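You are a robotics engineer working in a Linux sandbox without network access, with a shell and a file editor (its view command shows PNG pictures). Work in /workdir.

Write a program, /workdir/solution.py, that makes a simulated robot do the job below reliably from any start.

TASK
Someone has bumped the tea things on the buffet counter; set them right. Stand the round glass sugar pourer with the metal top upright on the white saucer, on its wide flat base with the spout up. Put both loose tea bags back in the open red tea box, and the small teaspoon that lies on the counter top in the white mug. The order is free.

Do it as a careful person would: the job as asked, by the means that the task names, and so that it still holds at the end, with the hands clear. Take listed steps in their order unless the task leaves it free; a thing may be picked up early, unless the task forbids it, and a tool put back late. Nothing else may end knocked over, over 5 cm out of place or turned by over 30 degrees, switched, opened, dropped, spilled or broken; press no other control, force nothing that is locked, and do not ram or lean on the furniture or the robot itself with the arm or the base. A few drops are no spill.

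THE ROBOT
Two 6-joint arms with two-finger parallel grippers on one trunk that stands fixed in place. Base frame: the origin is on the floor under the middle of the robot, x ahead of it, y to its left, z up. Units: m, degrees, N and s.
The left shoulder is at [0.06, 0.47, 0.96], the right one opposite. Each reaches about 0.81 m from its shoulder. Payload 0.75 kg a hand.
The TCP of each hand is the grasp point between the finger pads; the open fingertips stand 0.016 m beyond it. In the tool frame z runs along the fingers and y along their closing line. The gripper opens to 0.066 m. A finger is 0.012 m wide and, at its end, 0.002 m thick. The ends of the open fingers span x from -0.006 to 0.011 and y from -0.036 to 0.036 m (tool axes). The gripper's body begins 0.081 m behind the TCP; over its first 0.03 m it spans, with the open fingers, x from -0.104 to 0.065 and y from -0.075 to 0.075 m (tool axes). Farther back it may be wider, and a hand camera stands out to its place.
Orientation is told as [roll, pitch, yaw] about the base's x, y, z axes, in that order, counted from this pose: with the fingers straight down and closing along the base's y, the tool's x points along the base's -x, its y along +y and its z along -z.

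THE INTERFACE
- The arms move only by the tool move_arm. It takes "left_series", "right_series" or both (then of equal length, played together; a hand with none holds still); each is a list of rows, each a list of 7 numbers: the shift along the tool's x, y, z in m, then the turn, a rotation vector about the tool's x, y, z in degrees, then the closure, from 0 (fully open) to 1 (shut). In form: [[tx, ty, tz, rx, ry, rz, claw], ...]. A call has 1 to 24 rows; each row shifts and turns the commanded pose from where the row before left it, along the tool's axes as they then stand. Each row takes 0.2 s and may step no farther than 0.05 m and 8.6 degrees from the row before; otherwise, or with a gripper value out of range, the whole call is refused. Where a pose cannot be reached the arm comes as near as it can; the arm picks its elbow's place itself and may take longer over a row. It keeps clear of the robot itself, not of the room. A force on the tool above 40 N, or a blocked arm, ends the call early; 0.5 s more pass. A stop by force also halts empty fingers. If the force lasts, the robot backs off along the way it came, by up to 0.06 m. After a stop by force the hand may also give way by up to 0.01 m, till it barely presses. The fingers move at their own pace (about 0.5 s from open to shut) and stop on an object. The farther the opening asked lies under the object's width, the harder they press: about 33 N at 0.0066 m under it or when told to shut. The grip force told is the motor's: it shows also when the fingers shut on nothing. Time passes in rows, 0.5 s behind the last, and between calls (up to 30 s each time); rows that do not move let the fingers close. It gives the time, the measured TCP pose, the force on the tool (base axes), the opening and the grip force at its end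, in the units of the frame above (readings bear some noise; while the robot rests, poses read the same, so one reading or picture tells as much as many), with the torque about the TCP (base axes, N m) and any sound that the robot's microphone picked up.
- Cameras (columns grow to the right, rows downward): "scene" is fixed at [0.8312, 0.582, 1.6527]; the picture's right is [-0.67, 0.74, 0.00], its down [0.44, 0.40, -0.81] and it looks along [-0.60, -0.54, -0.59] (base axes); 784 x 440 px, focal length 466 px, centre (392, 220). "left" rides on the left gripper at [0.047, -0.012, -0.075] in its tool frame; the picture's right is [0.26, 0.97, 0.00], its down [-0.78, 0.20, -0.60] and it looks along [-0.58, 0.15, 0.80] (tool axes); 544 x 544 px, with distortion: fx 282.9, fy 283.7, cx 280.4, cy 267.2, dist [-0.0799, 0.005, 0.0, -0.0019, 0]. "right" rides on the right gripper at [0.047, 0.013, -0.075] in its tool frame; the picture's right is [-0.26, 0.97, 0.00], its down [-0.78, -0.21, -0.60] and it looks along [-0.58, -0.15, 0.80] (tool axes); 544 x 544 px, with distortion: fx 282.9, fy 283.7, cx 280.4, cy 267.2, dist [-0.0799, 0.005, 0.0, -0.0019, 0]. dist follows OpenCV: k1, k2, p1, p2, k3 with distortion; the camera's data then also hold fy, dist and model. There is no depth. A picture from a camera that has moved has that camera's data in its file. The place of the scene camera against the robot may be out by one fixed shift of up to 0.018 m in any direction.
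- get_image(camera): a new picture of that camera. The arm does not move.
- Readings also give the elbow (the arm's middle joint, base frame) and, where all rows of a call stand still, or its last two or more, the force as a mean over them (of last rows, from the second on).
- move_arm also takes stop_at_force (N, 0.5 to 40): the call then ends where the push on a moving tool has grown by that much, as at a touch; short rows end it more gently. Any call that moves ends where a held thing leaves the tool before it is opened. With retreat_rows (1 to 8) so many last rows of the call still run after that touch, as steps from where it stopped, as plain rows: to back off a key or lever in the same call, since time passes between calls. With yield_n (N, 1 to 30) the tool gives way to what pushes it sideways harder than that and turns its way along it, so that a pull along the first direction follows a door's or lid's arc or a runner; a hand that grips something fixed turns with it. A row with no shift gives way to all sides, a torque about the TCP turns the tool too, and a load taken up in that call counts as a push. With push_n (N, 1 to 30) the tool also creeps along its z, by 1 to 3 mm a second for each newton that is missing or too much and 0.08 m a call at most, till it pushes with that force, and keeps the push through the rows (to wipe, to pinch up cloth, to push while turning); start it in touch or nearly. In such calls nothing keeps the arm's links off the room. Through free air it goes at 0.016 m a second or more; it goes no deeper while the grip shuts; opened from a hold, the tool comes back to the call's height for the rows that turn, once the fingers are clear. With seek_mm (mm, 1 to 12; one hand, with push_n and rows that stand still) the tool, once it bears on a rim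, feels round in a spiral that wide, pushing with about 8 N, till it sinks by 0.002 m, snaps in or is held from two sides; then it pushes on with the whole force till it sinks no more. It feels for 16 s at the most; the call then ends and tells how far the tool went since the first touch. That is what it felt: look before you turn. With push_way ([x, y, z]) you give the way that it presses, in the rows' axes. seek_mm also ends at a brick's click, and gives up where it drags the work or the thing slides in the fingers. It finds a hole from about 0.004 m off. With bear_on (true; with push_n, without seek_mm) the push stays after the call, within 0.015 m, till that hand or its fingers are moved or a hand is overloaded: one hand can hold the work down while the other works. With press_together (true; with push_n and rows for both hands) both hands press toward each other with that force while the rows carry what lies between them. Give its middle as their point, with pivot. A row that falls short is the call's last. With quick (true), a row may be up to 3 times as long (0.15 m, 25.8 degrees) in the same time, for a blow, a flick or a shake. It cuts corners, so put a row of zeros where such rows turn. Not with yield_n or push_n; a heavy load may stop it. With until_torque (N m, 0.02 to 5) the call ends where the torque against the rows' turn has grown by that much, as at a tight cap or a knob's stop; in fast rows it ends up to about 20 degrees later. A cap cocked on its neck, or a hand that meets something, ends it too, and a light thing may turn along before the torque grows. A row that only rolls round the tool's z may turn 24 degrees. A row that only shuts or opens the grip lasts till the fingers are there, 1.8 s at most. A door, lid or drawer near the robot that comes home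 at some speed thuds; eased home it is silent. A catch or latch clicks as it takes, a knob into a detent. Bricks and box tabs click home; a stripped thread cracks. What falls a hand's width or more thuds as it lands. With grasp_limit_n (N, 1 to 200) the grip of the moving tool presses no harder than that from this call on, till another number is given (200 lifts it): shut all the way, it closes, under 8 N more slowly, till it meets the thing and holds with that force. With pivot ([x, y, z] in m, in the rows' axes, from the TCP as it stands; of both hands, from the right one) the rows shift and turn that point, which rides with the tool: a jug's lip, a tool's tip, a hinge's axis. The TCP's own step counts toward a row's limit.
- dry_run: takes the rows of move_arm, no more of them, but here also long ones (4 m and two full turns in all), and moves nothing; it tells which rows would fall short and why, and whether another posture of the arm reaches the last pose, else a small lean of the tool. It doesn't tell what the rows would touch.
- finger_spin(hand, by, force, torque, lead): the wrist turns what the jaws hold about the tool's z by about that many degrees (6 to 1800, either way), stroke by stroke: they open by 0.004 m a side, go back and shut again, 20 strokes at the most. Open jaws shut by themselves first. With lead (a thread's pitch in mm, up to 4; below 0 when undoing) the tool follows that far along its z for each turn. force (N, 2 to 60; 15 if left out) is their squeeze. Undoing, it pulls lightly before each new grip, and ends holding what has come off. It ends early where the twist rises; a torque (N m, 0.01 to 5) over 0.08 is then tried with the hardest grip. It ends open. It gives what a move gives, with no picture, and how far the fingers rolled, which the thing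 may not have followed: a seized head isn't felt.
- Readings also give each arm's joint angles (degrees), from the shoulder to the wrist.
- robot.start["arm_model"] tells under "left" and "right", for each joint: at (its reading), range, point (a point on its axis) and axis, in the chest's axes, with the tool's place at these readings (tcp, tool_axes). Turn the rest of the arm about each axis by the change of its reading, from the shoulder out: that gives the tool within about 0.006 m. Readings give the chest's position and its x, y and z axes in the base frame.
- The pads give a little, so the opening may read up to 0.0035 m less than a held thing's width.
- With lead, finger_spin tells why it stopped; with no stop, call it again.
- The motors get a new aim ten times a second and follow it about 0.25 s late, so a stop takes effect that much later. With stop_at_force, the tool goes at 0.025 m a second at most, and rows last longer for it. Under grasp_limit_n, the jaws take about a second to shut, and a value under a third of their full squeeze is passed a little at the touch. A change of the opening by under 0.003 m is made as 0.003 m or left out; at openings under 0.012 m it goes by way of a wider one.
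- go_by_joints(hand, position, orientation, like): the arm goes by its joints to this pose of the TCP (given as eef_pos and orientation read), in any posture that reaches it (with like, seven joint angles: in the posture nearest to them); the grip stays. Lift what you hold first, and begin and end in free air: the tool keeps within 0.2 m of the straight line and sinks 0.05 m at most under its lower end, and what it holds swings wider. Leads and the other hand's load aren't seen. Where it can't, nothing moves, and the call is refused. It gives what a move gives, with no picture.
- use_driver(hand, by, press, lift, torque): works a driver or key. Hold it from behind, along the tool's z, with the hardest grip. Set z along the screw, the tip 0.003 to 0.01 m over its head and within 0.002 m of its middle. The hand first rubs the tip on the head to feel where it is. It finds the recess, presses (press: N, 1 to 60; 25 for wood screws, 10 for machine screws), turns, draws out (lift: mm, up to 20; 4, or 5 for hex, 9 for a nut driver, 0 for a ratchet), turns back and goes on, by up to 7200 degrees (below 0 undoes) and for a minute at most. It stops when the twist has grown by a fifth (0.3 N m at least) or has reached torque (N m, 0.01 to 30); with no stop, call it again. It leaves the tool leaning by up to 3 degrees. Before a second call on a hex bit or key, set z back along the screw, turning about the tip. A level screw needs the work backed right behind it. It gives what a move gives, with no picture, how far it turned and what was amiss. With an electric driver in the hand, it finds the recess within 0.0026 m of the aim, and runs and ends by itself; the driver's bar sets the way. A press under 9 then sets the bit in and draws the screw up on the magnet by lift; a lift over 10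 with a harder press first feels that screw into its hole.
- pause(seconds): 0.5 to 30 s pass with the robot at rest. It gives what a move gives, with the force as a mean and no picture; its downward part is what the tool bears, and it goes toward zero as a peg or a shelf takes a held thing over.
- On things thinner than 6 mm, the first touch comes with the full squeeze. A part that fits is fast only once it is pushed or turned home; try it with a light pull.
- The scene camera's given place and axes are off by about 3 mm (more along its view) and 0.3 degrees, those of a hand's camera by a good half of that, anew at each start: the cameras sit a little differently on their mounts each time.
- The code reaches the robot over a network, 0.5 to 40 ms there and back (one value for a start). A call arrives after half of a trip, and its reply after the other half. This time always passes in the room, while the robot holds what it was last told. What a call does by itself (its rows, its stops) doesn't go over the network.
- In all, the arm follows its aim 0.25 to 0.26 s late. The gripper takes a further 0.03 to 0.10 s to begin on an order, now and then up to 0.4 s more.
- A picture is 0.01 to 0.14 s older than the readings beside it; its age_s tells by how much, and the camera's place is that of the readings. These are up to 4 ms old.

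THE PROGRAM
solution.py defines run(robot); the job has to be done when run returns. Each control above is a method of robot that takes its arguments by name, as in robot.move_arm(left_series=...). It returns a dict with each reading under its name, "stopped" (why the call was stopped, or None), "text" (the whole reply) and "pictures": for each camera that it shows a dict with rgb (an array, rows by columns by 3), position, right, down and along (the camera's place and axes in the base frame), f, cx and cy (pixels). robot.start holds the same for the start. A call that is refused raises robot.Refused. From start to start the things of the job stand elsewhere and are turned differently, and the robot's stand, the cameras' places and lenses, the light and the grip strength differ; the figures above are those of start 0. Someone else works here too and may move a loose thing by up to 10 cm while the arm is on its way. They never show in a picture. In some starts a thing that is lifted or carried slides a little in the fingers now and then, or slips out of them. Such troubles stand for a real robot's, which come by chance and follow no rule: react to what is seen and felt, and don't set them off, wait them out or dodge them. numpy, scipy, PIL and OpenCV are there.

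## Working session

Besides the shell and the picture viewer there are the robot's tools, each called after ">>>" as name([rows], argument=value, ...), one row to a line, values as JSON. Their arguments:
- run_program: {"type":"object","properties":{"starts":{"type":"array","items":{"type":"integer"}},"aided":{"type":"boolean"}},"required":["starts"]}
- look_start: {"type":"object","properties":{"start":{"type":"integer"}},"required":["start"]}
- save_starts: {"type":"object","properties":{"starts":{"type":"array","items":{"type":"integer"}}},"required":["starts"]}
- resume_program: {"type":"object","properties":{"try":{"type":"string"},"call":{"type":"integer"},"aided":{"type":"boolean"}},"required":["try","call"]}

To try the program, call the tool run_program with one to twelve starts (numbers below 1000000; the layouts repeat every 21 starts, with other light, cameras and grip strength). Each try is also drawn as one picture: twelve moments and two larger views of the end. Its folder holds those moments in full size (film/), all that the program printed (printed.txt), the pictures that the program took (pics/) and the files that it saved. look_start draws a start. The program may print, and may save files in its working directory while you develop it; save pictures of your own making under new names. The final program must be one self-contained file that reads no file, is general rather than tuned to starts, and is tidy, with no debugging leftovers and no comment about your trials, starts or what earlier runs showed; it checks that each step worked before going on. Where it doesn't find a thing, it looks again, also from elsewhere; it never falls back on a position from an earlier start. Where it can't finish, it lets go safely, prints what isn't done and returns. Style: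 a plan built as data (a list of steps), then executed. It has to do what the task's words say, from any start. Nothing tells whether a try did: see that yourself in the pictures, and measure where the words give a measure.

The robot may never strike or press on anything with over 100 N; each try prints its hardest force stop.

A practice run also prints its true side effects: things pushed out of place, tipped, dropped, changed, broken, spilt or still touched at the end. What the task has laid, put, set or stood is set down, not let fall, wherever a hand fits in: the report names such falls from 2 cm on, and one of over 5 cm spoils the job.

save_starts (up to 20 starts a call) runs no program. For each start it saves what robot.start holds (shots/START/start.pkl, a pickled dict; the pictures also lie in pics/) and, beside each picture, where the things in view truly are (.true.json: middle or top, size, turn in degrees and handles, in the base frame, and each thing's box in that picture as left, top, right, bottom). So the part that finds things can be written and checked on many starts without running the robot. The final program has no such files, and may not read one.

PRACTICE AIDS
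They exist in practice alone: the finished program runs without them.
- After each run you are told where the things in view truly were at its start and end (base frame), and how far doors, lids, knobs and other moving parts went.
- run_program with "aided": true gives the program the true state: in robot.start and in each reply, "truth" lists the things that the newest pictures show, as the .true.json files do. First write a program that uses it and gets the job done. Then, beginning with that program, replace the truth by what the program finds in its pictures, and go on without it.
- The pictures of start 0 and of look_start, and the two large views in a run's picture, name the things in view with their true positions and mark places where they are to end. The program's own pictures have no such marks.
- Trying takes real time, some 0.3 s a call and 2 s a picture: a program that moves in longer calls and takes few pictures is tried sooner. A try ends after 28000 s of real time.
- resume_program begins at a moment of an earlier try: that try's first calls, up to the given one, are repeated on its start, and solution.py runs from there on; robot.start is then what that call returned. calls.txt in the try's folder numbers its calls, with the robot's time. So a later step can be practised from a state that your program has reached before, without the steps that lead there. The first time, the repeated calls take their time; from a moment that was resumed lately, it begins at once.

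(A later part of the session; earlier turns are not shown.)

>>> run_program(starts=[28,31], aided=true)

```text
start 28: the program ran to its end; ended at 123 s after 44 calls; force stops 0; side effects: none; picture: runs/014_start28/film.png
truly, at the start (base frame, m): sugar pourer middle [0.516, -0.011, 0.931], turned -180.0 degrees; saucer middle [0.383, 0.076, 0.91], turned -178.0 degrees; tea bag middle [0.358, 0.201, 0.905], turned 8.0 degrees; tea box middle [0.582, 0.217, 0.939], turned -176.0 degrees; tea bag middle [0.296, 0.327, 0.905], turned 162.0 degrees; teaspoon middle [0.399, -0.061, 0.907], turned 6.0 degrees; mug middle [0.455, -0.173, 0.947], turned -76.0 degrees; walnut half middle [0.367, 0.543, 0.975], turned -77.0 degrees; prune middle [0.371, 0.435, 0.957], turned -142.0 degrees; walnut half middle [0.357, 0.545, 0.962], turned -159.0 degrees; prune middle [0.36, 0.411, 0.948], turned -103.0 degrees; prune middle [0.396, 0.456, 0.95], turned -171.0 degrees; walnut half middle [0.394, 0.543, 0.962], turned -166.0 degrees; prune middle [0.372, 0.443, 0.941], turned -152.0 degrees; walnut half middle [0.401, 0.56, 0.968], turned 79.0 degrees; walnut half middle [0.358, 0.554, 0.949], turned 127.0 degrees
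truly, at the end (base frame, m): sugar pourer middle [0.516, -0.011, 0.931], turned -180.0 degrees; saucer middle [0.383, 0.076, 0.91], turned -178.0 degrees; tea bag middle [0.358, 0.201, 0.905], turned 8.0 degrees; tea box middle [0.582, 0.217, 0.939], turned -176.0 degrees; tea bag middle [0.296, 0.327, 0.905], turned 162.0 degrees; teaspoon middle [0.399, -0.061, 0.907], turned 6.0 degrees; mug middle [0.455, -0.173, 0.947], turned -76.0 degrees; prune middle [0.367, 0.391, 0.932], turned -44.0 degrees; prune middle [0.36, 0.411, 0.948], turned -103.0 degrees; prune middle [0.366, 0.422, 0.929], turned -100.0 degrees; prune spoon middle [0.422, 0.356, 0.962], turned -75.0 degrees; handled bowl middle [0.415, 0.368, 0.937], turned -81.0 degrees; prune middle [0.371, 0.435, 0.957], turned -142.0 degrees; prune middle [0.403, 0.418, 0.941], turned -176.0 degrees; prune middle [0.372, 0.443, 0.941], turned -152.0 degrees; prune middle [0.411, 0.436, 0.948], turned -178.0 degrees
put the first tea bag in the tea box: the fingers missed the first tea bag

start 31: the program ran to its end; ended at 128 s after 46 calls; force stops 0; side effects: none; picture: runs/014_start31/film.png
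truly, at the start (base frame, m): sugar pourer middle [0.477, 0.008, 0.931], turned 177.0 degrees; saucer middle [0.329, 0.076, 0.91], turned 10.0 degrees; tea bag middle [0.306, 0.209, 0.905], turned -106.0 degrees; tea box middle [0.464, 0.221, 0.939], turned 3.0 degrees; tea bag middle [0.274, 0.39, 0.905], turned -70.0 degrees; teaspoon middle [0.357, -0.035, 0.907], turned 3.0 degrees; mug middle [0.385, -0.163, 0.947], turned -34.0 degrees; prune middle [0.358, 0.461, 0.957], turned -146.0 degrees; walnut half middle [0.359, 0.569, 0.975], turned -80.0 degrees; prune middle [0.345, 0.438, 0.948], turned -106.0 degrees; prune middle [0.384, 0.481, 0.95], turned -174.0 degrees; prune middle [0.359, 0.469, 0.941], turned -155.0 degrees; walnut half middle [0.35, 0.572, 0.962], turned -162.0 degrees; prune middle [0.398, 0.461, 0.948], turned 178.0 degrees; prune middle [0.42, 0.47, 0.956], turned -178.0 degrees; walnut half middle [0.386, 0.567, 0.962], turned -169.0 degrees
truly, at the end (base frame, m): sugar pourer middle [0.477, 0.008, 0.931], turned 177.0 degrees; saucer middle [0.329, 0.076, 0.91], turned 10.0 degrees; tea bag middle [0.306, 0.209, 0.905], turned -106.0 degrees; tea box middle [0.464, 0.221, 0.939], turned 3.0 degrees; tea bag middle [0.274, 0.39, 0.905], turned -70.0 degrees; teaspoon middle [0.357, -0.035, 0.907], turned 3.0 degrees; mug middle [0.385, -0.163, 0.947], turned -34.0 degrees; prune middle [0.383, 0.395, 0.929], turned 13.0 degrees; prune spoon middle [0.404, 0.379, 0.962], turned -78.0 degrees; prune middle [0.351, 0.418, 0.932], turned -47.0 degrees; prune middle [0.378, 0.41, 0.919], turned -16.0 degrees; handled bowl middle [0.397, 0.392, 0.937], turned -84.0 degrees; prune middle [0.408, 0.412, 0.918], turned 56.0 degrees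; prune middle [0.421, 0.404, 0.93], turned 33.0 degrees; prune middle [0.345, 0.438, 0.948], turned -106.0 degrees; prune middle [0.364, 0.436, 0.918], turned -88.0 degrees
put the first tea bag in the tea box: the fingers missed the first tea bag
```

```bash
cd /workdir && ls runs | tail -10 && cat runs/014_start28/notes.txt && cat runs/014_start31/notes.txt && wc -l src/*.py
```

```text
013_start34
013_start35
013_start36
013_start37
013_start38
013_start39
013_start40
013_start41
014_start28
014_start31
  find saucer [0.5638 0.1334 0.1269 0.0949] (array([0.3856, 0.0753, 0.9   ]), 0) None
  find mug [0.4074 0.1051 0.098  0.0949] (array([ 0.4549, -0.155 ,  0.9   ]), 0) None
  find tea box [0.334  0.1033 0.1009 0.0964] (array([0.5855, 0.2153, 0.9   ]), 3) None
  find sugar pourer [0.3326 0.2806 0.103  0.1007] (array([ 0.5207, -0.0154,  0.931 ]), 94) None
  find first tea bag [0.4436 0.4381 0.1877 0.1874] (array([0.2973, 0.3252, 0.9   ]), 72) None
  find second tea bag [0.4436 0.4381 0.1877 0.1874] (array([0.3603, 0.1996, 0.9   ]), 98) None
  find saucer [0.7556 0.6571] (array([0.3862, 0.0754, 0.9   ]), 0) [0.0006 0.    ]
  find mug [0.6383 0.5552] (array([ 0.4548, -0.1551,  0.9   ]), 0) [0.0002 0.    ]
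  find tea box [0.4804 0.418 ] (array([0.5857, 0.2154, 0.9   ]), 4) [0.0002 0.1674]
  find sugar pourer [0.4774 0.4151 0.1559 0.0916] (array([ 0.5199, -0.0133,  0.931 ]), 94) [0.0023 0.2368]
  find first tea bag [0.5809 0.505  0.2219 0.2102] (array([0.2985, 0.3245, 0.9   ]), 72) [0.0015 0.0176]
  find second tea bag [0.5902 0.5132 0.2153 0.2135] (array([0.3612, 0.1992, 0.9   ]), 98) [0.001 0.243]
left [ 2.0776 -0.3346  0.0565 -5.3101 -0.2762 -0.7168] [-0.4919  0.06    1.8888]
right [-0.0298 -0.0226  0.0887  0.1642 -1.438   2.1981] [-2.4868  0.7701  0.34  ]
  find saucer [0.7571 0.6584] (array([0.3863, 0.0757, 0.9   ]), 0) [0.0004 0.    ]
  find mug [0.6367 0.5534] (array([ 0.455 , -0.1551,  0.9   ]), 0) [0.0002 0.    ]
  find tea box [0.4822 0.4194] (array([0.5858, 0.2158, 0.9   ]), 4) [0.0004 0.0088]
  find sugar pourer [0.4806 0.4179 0.1559 0.0924] (array([ 0.5202, -0.013 ,  0.931 ]), 94) [0.0004 0.042 ]
  find first tea bag [0.5804 0.5048 0.2215 0.2095] (array([0.2986, 0.3248, 0.9   ]), 72) [0.0003 0.0279]
  find second tea bag [0.5899 0.5129 0.2149 0.2136] (array([0.3613, 0.1995, 0.9   ]), 98) [0.0003 0.1694]
  find teaspoon [0.2992 0.1329 0.0973 0.0956] (array([ 0.4034, -0.0617,  0.9   ]), 6) None
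put the first tea bag in the tea box 35
 plan left BagToBox 3.2341 [ -0.0183 -24.4231   0.1401   0.0659 180.    ] [ 0.0145 -0.0058  0.0041 92.0017 72.5509 -1.7534]
  viewpoint 0.9955 [ 0.0097  0.0019  0.     -0.5261 -2.7906 -1.859 ]
  route gap 0.054 lift 0.0 22.0
  find first tea bag [0.6336 0.5507 0.2812 0.2633] (array([0.2986, 0.3237, 0.9   ]), 72) [0.0011 0.0593]
  route gap 0.0462 lift 0.0 0.0
  find first tea bag [0.6318 0.5496 0.264  0.2601] (array([0.2985, 0.3235, 0.9   ]), 72) [0.0003 0.0105]
  near [-0.083   0.6005 -2.6156]
  near [ 0.4435 -0.2926 -0.6516] [-0.0085 -0.1622  0.0929 -0.0125 -0.0414 -0.1722]
  down [-0.3268 -0.1883  0.456 ] 0.3789 [ 1.6 -3.9 13.3]
  shut 0.0532 5.4 [ 2.755  -0.9125  0.137 ]
TROUBLE the fingers missed the first tea bag 45
  find saucer [0.6245 0.1071 0.1025 0.095 ] (array([0.3306, 0.0763, 0.9   ]), 0) None
  find mug [0.4856 0.1139 0.1081 0.0764] (array([ 0.3725, -0.1505,  0.9   ]), 0) None
  find tea box [0.3611 0.1355 0.1178 0.1007] (array([0.4654, 0.2226, 0.9   ]), 3) None
  find sugar pourer [0.3685 0.2843 0.1117 0.1089] (array([0.4793, 0.0072, 0.931 ]), 91) None
  find first tea bag [0.4796 0.4388 0.2026 0.1943] (array([0.3071, 0.2093, 0.9   ]), 164) None
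  find second tea bag [0.4796 0.4388 0.2026 0.1943] (array([0.2734, 0.391 , 0.9   ]), 20) None
  find saucer [0.765  0.6653] (array([0.3316, 0.076 , 0.9   ]), 0) [0.001 0.   ]
  find mug [0.632  0.5496] (array([ 0.3733, -0.1508,  0.9   ]), 0) [0.0008 0.    ]
  find tea box [0.4605 0.4006] (array([0.4662, 0.2221, 0.9   ]), 3) [0.0009 0.03  ]
  find sugar pourer [0.4814 0.4182 0.1458 0.0863] (array([0.4796, 0.0073, 0.931 ]), 91) [0.0003 0.063 ]
  find first tea bag [0.5768 0.5015 0.2169 0.2104] (array([0.3081, 0.2089, 0.9   ]), 164) [0.0012 0.1277]
  find second tea bag [0.537  0.4669 0.2651 0.2346] (array([0.2747, 0.3902, 0.9   ]), 20) [0.0014 0.4585]
left [ 1.166  -0.1569 -0.1401 -2.2411  0.2402  0.9394] [ 0.3304 -1.7377  0.0424]
right [ 0.6171 -0.1617  0.3037 -1.0268 -1.7843  4.4933] [ 0.2059  0.7144 -1.1067]
  find saucer [0.7662 0.6664] (array([0.3314, 0.0759, 0.9   ]), 0) [0.0002 0.    ]
  find mug [0.6333 0.5507] (array([ 0.3731, -0.151 ,  0.9   ]), 0) [0.0002 0.    ]
  find tea box [0.4618 0.4019] (array([0.4661, 0.222 , 0.9   ]), 3) [0.0001 0.0489]
  find sugar pourer [0.4818 0.419  0.147  0.0849] (array([0.4795, 0.0072, 0.931 ]), 91) [0.0002 0.0466]
  find first tea bag [0.5768 0.5013 0.2169 0.2102] (array([0.308 , 0.2088, 0.9   ]), 164) [0.0002 0.0886]
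  find second tea bag [0.5366 0.4667 0.2602 0.2351] (array([0.2745, 0.3901, 0.9   ]), 20) [0.0002 0.0164]
  find teaspoon [0.2808 0.1305 0.1162 0.1127] (array([ 0.3603, -0.0345,  0.9   ]), 2) None
put the first tea bag in the tea box 35
 plan left BagToBox 3.5245 [ 0.009  31.1153  0.1276  0.066   0.    ] [  0.0051  -0.0068   0.0047 -89.2993 -63.8886  -3.188 ]
  viewpoint 1.0072 [ 0.0035 -0.0085  0.     -1.494  -4.5893  0.5791]
  route gap 0.0332 lift 0.0 7.0
  find first tea bag [0.6366 0.5535 0.2515 0.2376] (array([0.3077, 0.2084, 0.9   ]), 164) [0.0005 0.222 ]
  route gap 0.0379 lift 0.0 0.0
  find first tea bag [0.6371 0.5543 0.554  0.2627] (array([0.3082, 0.2085, 0.9   ]), 164) [0.0005 0.2642]
  near [-0.9502  1.1905 -4.266 ]
  near [ 0.5353  0.7287 -1.1411] [-0.0808  0.0711 -0.3414  0.1881  0.2704  0.0419]
  down [0.1454 1.4588 0.1891] 0.4462 [-2.6  2.1 17.6]
  shut 0.0614 3.9 [-0.1788  0.719   0.0802]
TROUBLE the fingers missed the first tea bag 47
   11 src/00_head.py
  117 src/10_kin.py
  207 src/20_cal.py
  177 src/30_arm.py
  125 src/40_shapes.py
  107 src/45_find.py
  106 src/50_room.py
  250 src/55_plan.py
  216 src/60_job.py
 1316 total
```

```bash
cd /workdir && cat src/00_head.py src/10_kin.py src/20_cal.py src/30_arm.py
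```

```text
import copy
import functools
import itertools
import math
from typing import NamedTuple

import cv2
import numpy as np
from scipy import ndimage, optimize
from scipy.spatial.transform import Rotation

# ---------------------------------------------------------------- kinematics

UP = np.array([0.0, 0.0, 1.0])
DOWNWARD = np.diag([-1.0, 1.0, -1.0])      # tool axes at roll = pitch = yaw = 0
UPPER_ARM = np.array([0.05955, 0.0, 0.3])
FOREARM = 0.3
WRIST_TO_TCP = 0.1997
JOINT_LOW = np.array([-170.0, -100.0, 24.0, -150.0, 12.0, -168.0])
JOINT_HIGH = np.array([170.0, 66.0, 172.0, 150.0, 121.0, 168.0])


def unit(v):
    v = np.asarray(v, float)
    return v / np.maximum(np.linalg.norm(v, axis=-1, keepdims=True), 1e-12)


def rot(axis, degrees):
    """Rotation matrices about the x, y or z axis (0, 1, 2), for one angle or an array of them."""
    angle = np.radians(degrees)
    matrix = np.zeros(np.shape(angle) + (3, 3))
    a, b = (axis + 1) % 3, (axis + 2) % 3
    matrix[..., axis, axis] = 1
    matrix[..., a, a] = matrix[..., b, b] = np.cos(angle)
    matrix[..., b, a], matrix[..., a, b] = np.sin(angle), -np.sin(angle)
    return matrix


rot_x, rot_y, rot_z = (functools.partial(rot, axis) for axis in range(3))


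def turn(vector):
    """Rotation matrix of a rotation vector (radians)."""
    return cv2.Rodrigues(np.asarray(vector, float))[0]


def turn_of(matrix):
    """Rotation vector (radians) of a rotation matrix."""
    return Rotation.from_matrix(matrix).as_rotvec()


def bearing(v):
    return np.degrees(np.arctan2(v[..., 1], v[..., 0]))


def angle_between(a, b):
    return math.degrees(math.acos(np.clip(unit(a) @ unit(b), -1, 1)))


class Pose(NamedTuple):
    """A place and axes, or arrays of them."""
    p: np.ndarray
    R: np.ndarray

    def __matmul__(self, other):
        return Pose(self.p + (self.R @ other.p[..., None])[..., 0], self.R @ other.R)

    def inverse(self):
        back = np.swapaxes(self.R, -1, -2)
        return Pose(-(back @ self.p[..., None])[..., 0], back)

    def apply(self, points):
        return np.asarray(points) @ np.swapaxes(self.R, -1, -2) + (self.p[:, None] if self.p.ndim > 1 else self.p)

    def local(self, points):
        return self.inverse().apply(points)

    def pick(self, index):
        return Pose(self.p[index], self.R[index])

    def moved(self, shift):
        return Pose(self.p + shift, self.R)

    def toward(self, other, share):
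        return Pose(self.p + (other.p - self.p) * share, self.R @ turn(turn_of(self.R.T @ other.R) * share))

    def gap(self, other):
        """Distance (m) and angle (degrees) to another pose."""
        return np.linalg.norm(other.p - self.p), math.degrees(np.linalg.norm(turn_of(self.R.T @ other.R)))


class Chain:
    """The six joints of one arm; angles in degrees."""

    def __init__(self, shoulder):
        self.shoulder = np.asarray(shoulder, float)

    def links(self, q):
        """Tool pose, the joints' axes and a point on each axis, for one set of angles or an array of them."""
        q = np.transpose(q)
        waist = rot_z(q[0])
        upper = waist @ rot_y(q[1])
        fore = upper @ rot_y(q[2])
        rolled = fore @ rot_z(q[3])
        tool = rolled @ rot_y(q[4]) @ rot_z(q[5])
        elbow = self.shoulder + upper @ UPPER_ARM
        wrist = elbow + fore[..., 2] * FOREARM
        axes = np.array([waist[..., 2], waist[..., 1], waist[..., 1], fore[..., 2], rolled[..., 1], tool[..., 2]])
        points = np.array(np.broadcast_arrays(self.shoulder, self.shoulder, elbow, wrist, wrist, wrist))
        return Pose(wrist + tool[..., 2] * WRIST_TO_TCP, tool), axes, points

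    def pose(self, q):
        return self.links(q)[0]

    def solve(self, pose):
        """Joint angles for tool poses (elbow up, wrist bent down). Out of reach, the elbow's angle is below zero."""
        wrist = pose.p - pose.R[..., 2] * WRIST_TO_TCP - self.shoulder
        length = np.linalg.norm(UPPER_ARM)
        cosine = ((wrist ** 2).sum(-1) - length ** 2 - FOREARM ** 2) / (2 * length * FOREARM)
        bend = np.arccos(np.clip(cosine, -1, 1))
        crank = math.atan2(UPPER_ARM[0], UPPER_ARM[2])
        lean = (np.arctan2(np.hypot(wrist[..., 0], wrist[..., 1]), wrist[..., 2])
                - np.arctan2(FOREARM * np.sin(bend), length + FOREARM * np.cos(bend)))
        waist, shoulder, elbow = bearing(wrist), np.degrees(lean - crank), np.degrees(bend + crank)
        m = rot_y(-shoulder - elbow) @ rot_z(-waist) @ pose.R
        hand = np.degrees([np.arctan2(m[..., 1, 2], m[..., 0, 2]), np.arccos(np.clip(m[..., 2, 2], -1, 1)),
                           np.arctan2(m[..., 2, 1], -m[..., 2, 0])])
        return np.stack([waist, shoulder, np.where(cosine > 1, 100 * (1 - cosine), elbow), *hand], -1)
# ---------------------------------------------------------------- cameras

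BRIGHT, PALE = (1 / 3, 1 / 3, 1 / 3), (-2.0, 0.8, 1.2)      # tones: weights of log red, green and blue


def sample(image, pixels):
    """An image's values at any array of pixels; zero outside it."""
    flat = pixels.reshape(-1, 2).astype(np.float32)
    grid = np.pad(flat, ((0, -len(flat) % 512), (0, 0))).reshape(-1, 512, 2)
    values = cv2.remap(image, grid, None, cv2.INTER_LINEAR).reshape((-1,) + image.shape[2:])
    return values[:len(flat)].reshape(pixels.shape[:-1] + image.shape[2:])


def steps(image, valid, blur):
    """Direction and strength (0 to 1) of an image's edges, without those of the border of its valid part."""
    valid = valid.astype(np.float32)
    smooth = cv2.GaussianBlur(image * valid, (0, 0), blur) / (cv2.GaussianBlur(valid, (0, 0), blur) + 1e-6)
    rise = np.stack(np.gradient(smooth)[::-1], -1) * (2.5 * blur)
    return rise * (valid / (np.linalg.norm(rise, axis=-1) + 0.15))[..., None]


class View:
    """One picture with its lens. `pose` is the camera's best known place."""

    def __init__(self, picture):
        self.rgb = np.ascontiguousarray(picture["rgb"])
        self.focal = np.array([picture["f"], picture.get("fy", picture["f"])], float)
        self.centre = np.array([picture["cx"], picture["cy"]], float)
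        self.dist = np.array(picture.get("dist", np.zeros(5)), float)
        axes = np.array([picture["right"], picture["down"], picture["along"]], float).T
        self.pose = Pose(np.array(picture["position"], float), Rotation.from_matrix(axes).as_matrix())
        self.free = np.ones(self.rgb.shape[:2], bool)
        self.cache = {}

    def project(self, points):
        """Pixels of points of the base frame; far outside the picture for those out of sight."""
        local = self.pose.local(points)
        depth = np.maximum(local[..., 2], 1e-4)
        x, y = local[..., 0] / depth, local[..., 1] / depth
        k1, k2, p1, p2, k3 = self.dist
        r2 = np.minimum(x * x + y * y, 3.0)
        gain = 1 + r2 * (k1 + r2 * (k2 + r2 * k3))
        u = x * gain + 2 * p1 * x * y + p2 * (r2 + 2 * x * x)
        v = y * gain + p1 * (r2 + 2 * y * y) + 2 * p2 * x * y
        pixels = np.stack([u, v], -1) * self.focal + self.centre
        return np.where((r2 < 3.0)[..., None], pixels, -1000.0)

    def tone(self, weights):
        return np.log(self.rgb + np.float32(6)) @ np.float32(weights)

    def edges(self, tone, blur):
        key = (tone, round(2 * math.log2(np.clip(blur, 1, 12))))
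        if key not in self.cache:
            self.cache[key] = steps(self.tone(tone), self.free, 2 ** (key[1] / 2))
        return self.cache[key]

    def sees(self, pixels):
        return sample(self.free.view(np.uint8), pixels) > 0

    def covered(self, parts, margin):
        """Mask of the picture's part that some convex sets of points cover, widened by some pixels."""
        mask = np.zeros(self.free.shape, np.uint8)
        for points in parts:
            pixels = self.project(points)
            pixels = pixels[pixels[:, 0] > -900].astype(np.int32)
            if len(pixels):
                cv2.fillConvexPoly(mask, cv2.convexHull(pixels), 1)
        return cv2.dilate(mask, cv2.getStructuringElement(cv2.MORPH_ELLIPSE, (2 * margin + 1,) * 2)) > 0

    def straighten(self, pixels):
        """Pixels as undistorted x/z and y/z of the camera's frame."""
        matrix = np.array([[self.focal[0], 0, self.centre[0]], [0, self.focal[1], self.centre[1]], [0, 0, 1]])
        pixels = np.asarray(pixels, float).reshape(-1, 1, 2)
        return cv2.undistortPointsIter(pixels, matrix, self.dist, None, None, (3, 20, 1e-8)).reshape(-1, 2)


LW, SW = 1.5, 0.6


class Calibration:
    """Finds each arm's joint offsets and its camera's seat by a bundle adjustment of the hand pictures."""

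    OFFSET_SPREAD = np.r_[np.radians([1.2, 0.7, 0.7, 4.0, 2.5, 4.0]), [0.002] * 3, np.radians([0.25] * 3)]
    VIEW_SPREAD = np.r_[[0.0004] * 3, np.radians([0.08] * 3)]

    def __init__(self, chains):
        self.chains = chains
        self.errors = {side: np.zeros(12) for side in chains}
        self.sift = cv2.SIFT_create(nfeatures=1500, contrastThreshold=0.015)
        self.views, self.features, self.pairs = [], [], []
        self.landmarks = []

    def joint_offsets(self, side):
        return np.degrees(self.errors[side][:6])

    def camera(self, view):
        """The camera's pose for a hand view, and its derivative by the arm's twelve errors."""
        error = self.errors[view.side]
        tool, axes, points = self.chains[view.side].links(view.joints + np.degrees(error[:6]))
        pose = tool @ Pose(view.mount.p + error[6:9], turn(error[9:]) @ view.mount.R)
        slope = np.zeros((6, 12))
        slope[:3, :6], slope[3:, :6] = np.cross(axes, pose.p - points).T, axes.T
        slope[:3, 6:9] = slope[3:, 9:] = tool.R
        return pose, slope

    def add(self, view):
        grey = cv2.cvtColor(view.rgb, cv2.COLOR_RGB2GRAY)
        keys, marks = self.sift.detectAndCompute(grey, view.free.astype(np.uint8))
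        if len(keys) < 20:
            return
        spots = view.straighten([key.pt for key in keys])
        marks = np.sqrt(marks / marks.sum(1, keepdims=True))
        for other, (other_spots, other_marks) in enumerate(self.features):
            likeness = marks @ other_marks.T
            best = likeness.argmax(1)
            second, first = np.partition(likeness, -2, axis=1)[:, -2:].T
            mine = np.flatnonzero((1 - first < 0.6 * (1 - second)) & (likeness.argmax(0)[best] == np.arange(len(best))))
            if len(mine) < 14:
                continue
            inliers = cv2.findEssentialMat(spots[mine], other_spots[best[mine]], np.eye(3), cv2.RANSAC, 0.999,
                                           1.0 / view.focal[0])[1]
            if inliers is not None and inliers.sum() >= 14:
                self.pairs += [((len(self.views), i), (other, best[i])) for i in mine[inliers.ravel() > 0]]
        self.views.append(view)
        self.features.append((spots, marks))

    def sightings(self):
        """For all matched features: index of the view, index of the point, place in the picture."""
        group = {}
        for a, b in self.pairs:
            merged = group.get(a, {a}) | group.get(b, {b})
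            if len({view for view, _ in merged}) == len(merged):
                group.update(dict.fromkeys(merged, merged))
        tracks = sorted({tuple(sorted(track)) for track in group.values()})
        rows = [(view, k, *self.features[view][0][i]) for k, track in enumerate(tracks) for view, i in track]
        rows += [(self.views.index(view), k, *spot) for k, (_, spots) in enumerate(self.landmarks, len(tracks))
                 for view, spot in spots.items()]
        rows = np.array(rows).reshape(-1, 4)
        heights = np.r_[np.zeros(len(tracks)), [height for height, _ in self.landmarks]]
        return rows[:, 0].astype(int), rows[:, 1].astype(int), rows[:, 2:], heights

    def solve(self):
        """Adjust the errors and the views' poses; returns the number of well matched features of each arm."""
        seen_in, point_of, spots, heights = self.sightings()
        if len(spots) < 100:
            return dict.fromkeys(self.chains, 0)
        count, sides, focal = len(self.views), list(self.chains), self.views[0].focal[0]
        weight = 1 / np.r_[np.tile(self.OFFSET_SPREAD, len(sides)), np.tile(self.VIEW_SPREAD, count)] ** 2
        state = np.r_[np.concatenate([self.errors[side] for side in sides]), np.zeros(6 * count)]
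        shared = 12 * len(sides)

        def total(values, index):
            sums = np.zeros((index.max() + 1,) + values.shape[1:])
            np.add.at(sums, index, values)
            return sums

        def place_views():
            slopes = np.zeros((count, 6, len(state)))
            for k, side in enumerate(sides):
                self.errors[side] = state[12 * k:12 * k + 12].copy()
            for k, view in enumerate(self.views):
                first = 12 * sides.index(view.side)
                pose, slopes[k, :, first:first + 12] = self.camera(view)
                slopes[k, :, shared + 6 * k:shared + 6 * k + 6] = np.eye(6)
                own = state[shared + 6 * k:shared + 6 * k + 6]
                view.pose = Pose(pose.p + own[:3], turn(own[3:]) @ pose.R)
            return (np.array([v.pose.p for v in self.views])[seen_in],
                    np.array([v.pose.R for v in self.views])[seen_in], slopes.reshape(6 * count, -1))

        def stack(rows):
            return rows.reshape(-1, rows.shape[-1])

        known = heights > 0
        trust = np.ones(len(spots))
        for scale in np.r_[np.geomspace(5 if self.landmarks else 30, 0.6, 12), [0.6] * 4]:
            eyes, axes, slopes = place_views()
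            rays = unit(np.einsum("nij,nj->ni", axes, np.c_[spots, np.ones(len(spots))]))
            across = (np.eye(3) - rays[:, :, None] * rays[:, None, :]) * (trust + 1e-3)[:, None, None]
            points = np.linalg.solve(total(across, point_of) + 1e-9 * np.eye(3),
                                     total(across @ eyes[:, :, None], point_of))[:, :, 0]
            reach = points[point_of] - eyes
            local = np.einsum("nji,nj->ni", axes, reach)
            depth = np.maximum(local[:, 2], 0.05)
            expected = local[:, :2] / depth[:, None]
            miss = (expected - spots) * focal
            trust = (local[:, 2] > 0.05) / (1 + (miss ** 2).sum(1) / scale ** 2)
            by_local = np.concatenate([np.broadcast_to(np.eye(2), (len(spots), 2, 2)), -expected[:, :, None]], 2)
            root = np.sqrt(trust) / scale * np.where(known[point_of], LW, SW)
            by_point = by_local @ axes.transpose(0, 2, 1) * (root * focal / depth)[:, None, None]
            by_view = np.zeros((len(spots), 2, count, 6))
            by_view[np.arange(len(spots)), :, seen_in] = np.concatenate(
                [-by_point, np.cross(by_point, reach[:, None, :])], 2)
            rest = np.concatenate([by_view.reshape(len(spots), 2, -1), (miss * root[:, None])[:, :, None]], 2)
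            by_height = (known[:, None] * UP / 0.001)[:, None, :]
            off_height = np.zeros((len(points), 1, rest.shape[2]))
            off_height[:, 0, -1] = by_height[:, 0, 2] * (points[:, 2] - heights)
            back, lift = by_point.transpose(0, 2, 1), by_height.transpose(0, 2, 1)
            absorbed = np.linalg.solve(total(back @ by_point, point_of) + lift @ by_height + 1e-3 * np.eye(3),
                                       total(back @ rest, point_of) + lift @ off_height)
            rest = np.r_[stack(rest - by_point @ absorbed[point_of]), stack(off_height - by_height @ absorbed)]
            normal = rest.T @ rest
            state -= np.linalg.solve(slopes.T @ normal[:-1, :-1] @ slopes + np.diag(weight),
                                     slopes.T @ normal[:-1, -1] + weight * state)
        place_views()
        self.points = points[total(trust > 0.4, point_of) >= 3]
        side_of = np.array([view.side for view in self.views])[seen_in]
        return {side: int((trust[side_of == side] > 0.4).sum()) for side in sides}
# ---------------------------------------------------------------- arms

FULL_OPENING = 0.066
FINGERTIP = 0.016
# One finger as two convex parts, in tool axes, with y counted outward from its tip's inner face.
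FINGER_PARTS = (
    np.array([[x, y, z] for z, xs, ys in ((FINGERTIP, (-0.003, 0.007), (0.0, 0.003)),
                                          (-0.055, (-0.027, 0.023), (0.007, 0.031))) for x in xs for y in ys]),
    np.array([[0.018 + 0.011 * math.cos(a), y, -0.052 + 0.011 * math.sin(a)]
              for a in np.radians(np.arange(0, 360, 45)) for y in (0.004, 0.025)]
             + [[x, y, -0.08] for x in (-0.027, 0.022) for y in (0.004, 0.025)]),
)


def finger_points(opening, count):
    """Point sets that fill the convex parts of both fingers."""
    for part, sign in itertools.product(FINGER_PARTS, (-1, 1)):
        corners = (part + [0, opening / 2, 0]) * [1, sign, 1]
        first, second = np.triu_indices(len(corners), 1)
        shares = np.linspace(0, 1, count)[:, None, None]
        yield (corners[first] * (1 - shares) + corners[second] * shares).reshape(-1, 3)


class Trouble(Exception):
    """Something did not go as planned."""


class Arm:
    """One arm. Poses and joints given to it are true ones: it allows for the joints' offsets, sag and friction."""

    def __init__(self, robot, side):
        self.robot, self.side = robot, side
        start = robot.start
        model = start["arm_model"][side]
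        self.chain = Chain(np.add(start["chest position"], model["point"][1]))
        self.signs = np.array([1, 1, 1, 1, 1, 1] if model["axis"][0][2] > 0 else [-1, 1, 1, -1, 1, -1])
        self.offsets = np.zeros(6)
        self.trim = np.zeros(6)
        self.claw = 0.0
        self.read(start)
        self.aim = self.reading.copy()
        self.home = self.reading.copy()
        self.lens = View(start["pictures"][side])
        self.mount = self.chain.pose(self.reading).inverse() @ self.lens.pose

    def read(self, reply):
        side = self.side
        self.reply = reply
        axes = Rotation.from_euler("xyz", reply[side + "_orientation"], degrees=True).as_matrix() @ DOWNWARD
        coarse = np.delete(reply[side + "_joint angles"], 2) * self.signs
        fine = self.chain.solve(Pose(np.array(reply[side + "_eef_pos"]), axes))
        self.reading = fine if np.abs(fine - coarse).max() < 0.6 else coarse
        self.opening = reply[side + "_gripper_width"]
        self.force = np.array(reply[side + "_contact_force"])

    @property
    def joints(self):
        return self.reading + self.offsets

    @property
    def tool(self):
        return self.chain.pose(self.joints)

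    def beyond_limits(self, q):
        return np.maximum(JOINT_LOW - q + self.offsets, q - self.offsets - JOINT_HIGH).max(-1)

    def leaning(self, place, lean, roll):
        """Pose at a place with the fingers leaning away from the shoulder and rolled about their length."""
        place = np.asarray(place, float)
        return Pose(place, rot_z(bearing(place - self.chain.shoulder)) @ rot_y(-lean) @ DOWNWARD @ rot_z(roll))

    def line(self, goal, start=None):
        """Joints along the straight way to a pose."""
        start = start or self.tool
        distance, angle = start.gap(goal)
        parts = max(1, math.ceil(distance / 0.012), math.ceil(angle / 4))
        path = np.array([self.chain.solve(start.toward(goal, k / parts)) for k in range(parts + 1)])
        if self.beyond_limits(path[1:]).max() > 4 or np.abs(np.diff(path, axis=0)).max() > 30:
            raise Trouble(f"the {self.side} arm cannot go straight there")
        return path[1:]

    def dead_band(self, q):
        """Middle and half width of the range in which each joint comes to rest about its command."""
        tool, _, points = self.chain.links(q)
        reach = (np.array([points[2], points[3], tool.p]) - self.chain.shoulder) @ rot_z(q[0])[:, 0]
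        load = reach @ [7.52, 9.94, 3.14]
        return (np.array([0, 0.175 * load, -0.08, 0, 0.3, 0]),
                np.array([0.16, 0.55 + 0.095 * load, 0.55, 0.22, 0.3, 0.15]))

    def commands(self, path):
        """Motor commands that make the soft joints follow a path of true joints."""
        held, command = self.joints, self.aim
        for q in path:
            middle, width = self.dead_band(q)
            moving = np.abs(q - held) > 0.07
            command = np.where(moving, q - self.offsets - middle + width * np.sign(q - held) + self.trim, command)
            command[2] = max(command[2], JOINT_LOW[2] - 3)
            held = np.where(moving, q, held)
            yield command

    def timed(self, start, path, speed):
        """The path resampled to one point a row, starting and ending gently; speed is the share of the limit."""
        path = np.array([start, *path])
        poses = [self.chain.pose(q) for q in path]
        gaps = np.array([a.gap(b) for a, b in zip(poses, poses[1:])])
        length = np.r_[0, np.cumsum(np.max(np.c_[gaps / [0.036, 7.0], np.abs(np.diff(path, axis=0)) / 10], 1) + 1e-6)]
        rows = math.ceil(length[-1] / speed * 1.2)
        time = np.arange(1, rows + 1) / rows
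        done = length[-1] * (time - 0.6 * np.sin(2 * np.pi * time) / (2 * np.pi) * min(1, 4 / rows))
        return np.array([np.interp(done, length, joint) for joint in path.T]).T

    def send(self, commands, still=0, **options):
        """Play commands; raises Trouble if the robot stops early."""
        rows, aims, last = [], [], self.aim
        for command in commands:
            distance, angle = self.chain.pose(last).gap(self.chain.pose(command))
            parts = max(1, math.ceil(distance / 0.044), math.ceil(angle / 7.8))
            aims += [last + (command - last) * k / parts for k in range(1, parts + 1)]
            last = command
        aims += [last] * still
        for before, after in zip([self.aim] + aims, aims):
            step = self.chain.pose(before).inverse() @ self.chain.pose(after)
            rows.append([*step.p.tolist(), *np.degrees(turn_of(step.R)).tolist(), self.claw])
        for first in range(0, len(rows), 24):
            reply = self.robot.move_arm(**{self.side + "_series": rows[first:first + 24]}, **options)
            self.read(reply)
            if reply["stopped"]:
                self.aim = self.reading.copy()
                raise Trouble(f"the {self.side} arm stopped: {reply['stopped']}")
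            self.aim = aims[min(first + 24, len(aims)) - 1]

    def follow(self, *paths, speed=1.0, still=0, **options):
        """Go along paths of joints, one after the other."""
        starts = [self.joints] + [path[-1] for path in paths]
        rows = np.concatenate([self.timed(start, path, speed) for start, path in zip(starts, paths)])
        self.send(list(self.commands(rows)), still, **options)

    def synchronise(self):
        """Give the motors a command that is known exactly, at the present place."""
        aim = self.reading - self.dead_band(self.reading)[0]
        pose = self.chain.pose(aim)
        angles = Rotation.from_matrix(pose.R @ DOWNWARD).as_euler("xyz", degrees=True)
        try:
            self.read(self.robot.go_by_joints(hand=self.side, position=pose.p.tolist(), orientation=angles.tolist(),
                                              like=self.reply[self.side + "_joint angles"]))
        except self.robot.Refused:
            pass
        self.aim = aim

    def settle(self, goal, tolerance=0.0015, tries=4):
        """Correct small errors in free air; returns the distance that is left."""
        q = self.chain.solve(goal)
        for _ in range(tries):
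            distance, angle = self.tool.gap(goal)
            if distance < tolerance and angle < 1.0:
                break
            self.follow([q], speed=0.15, still=1)
            self.trim = np.clip(self.trim + 0.6 * (q - self.joints), -1.2, 1.2)
        return self.tool.gap(goal)[0]

    def set_opening(self, opening, still=3, **options):
        self.claw = float(np.clip(1 - opening / FULL_OPENING, 0, 1))
        self.send([], still, **options)

    def eye(self, load=()):
        """The hand camera in the tool's axes, with the fingers and the parts of a load masked."""
        eye = copy.copy(self.lens)
        eye.pose = self.mount
        eye.free = ~eye.covered([*finger_points(self.opening, 6), *load], 12)
        return eye

    def look(self):
        view = View(self.robot.get_image(camera=self.side)["pictures"][self.side])
        joints = self.chain.solve(view.pose @ self.mount.inverse())
        view.joints = joints if np.abs(joints - self.reading).max() < 2 else self.reading
        view.side, view.mount, view.free = self.side, self.mount, self.eye().free
        return view
```

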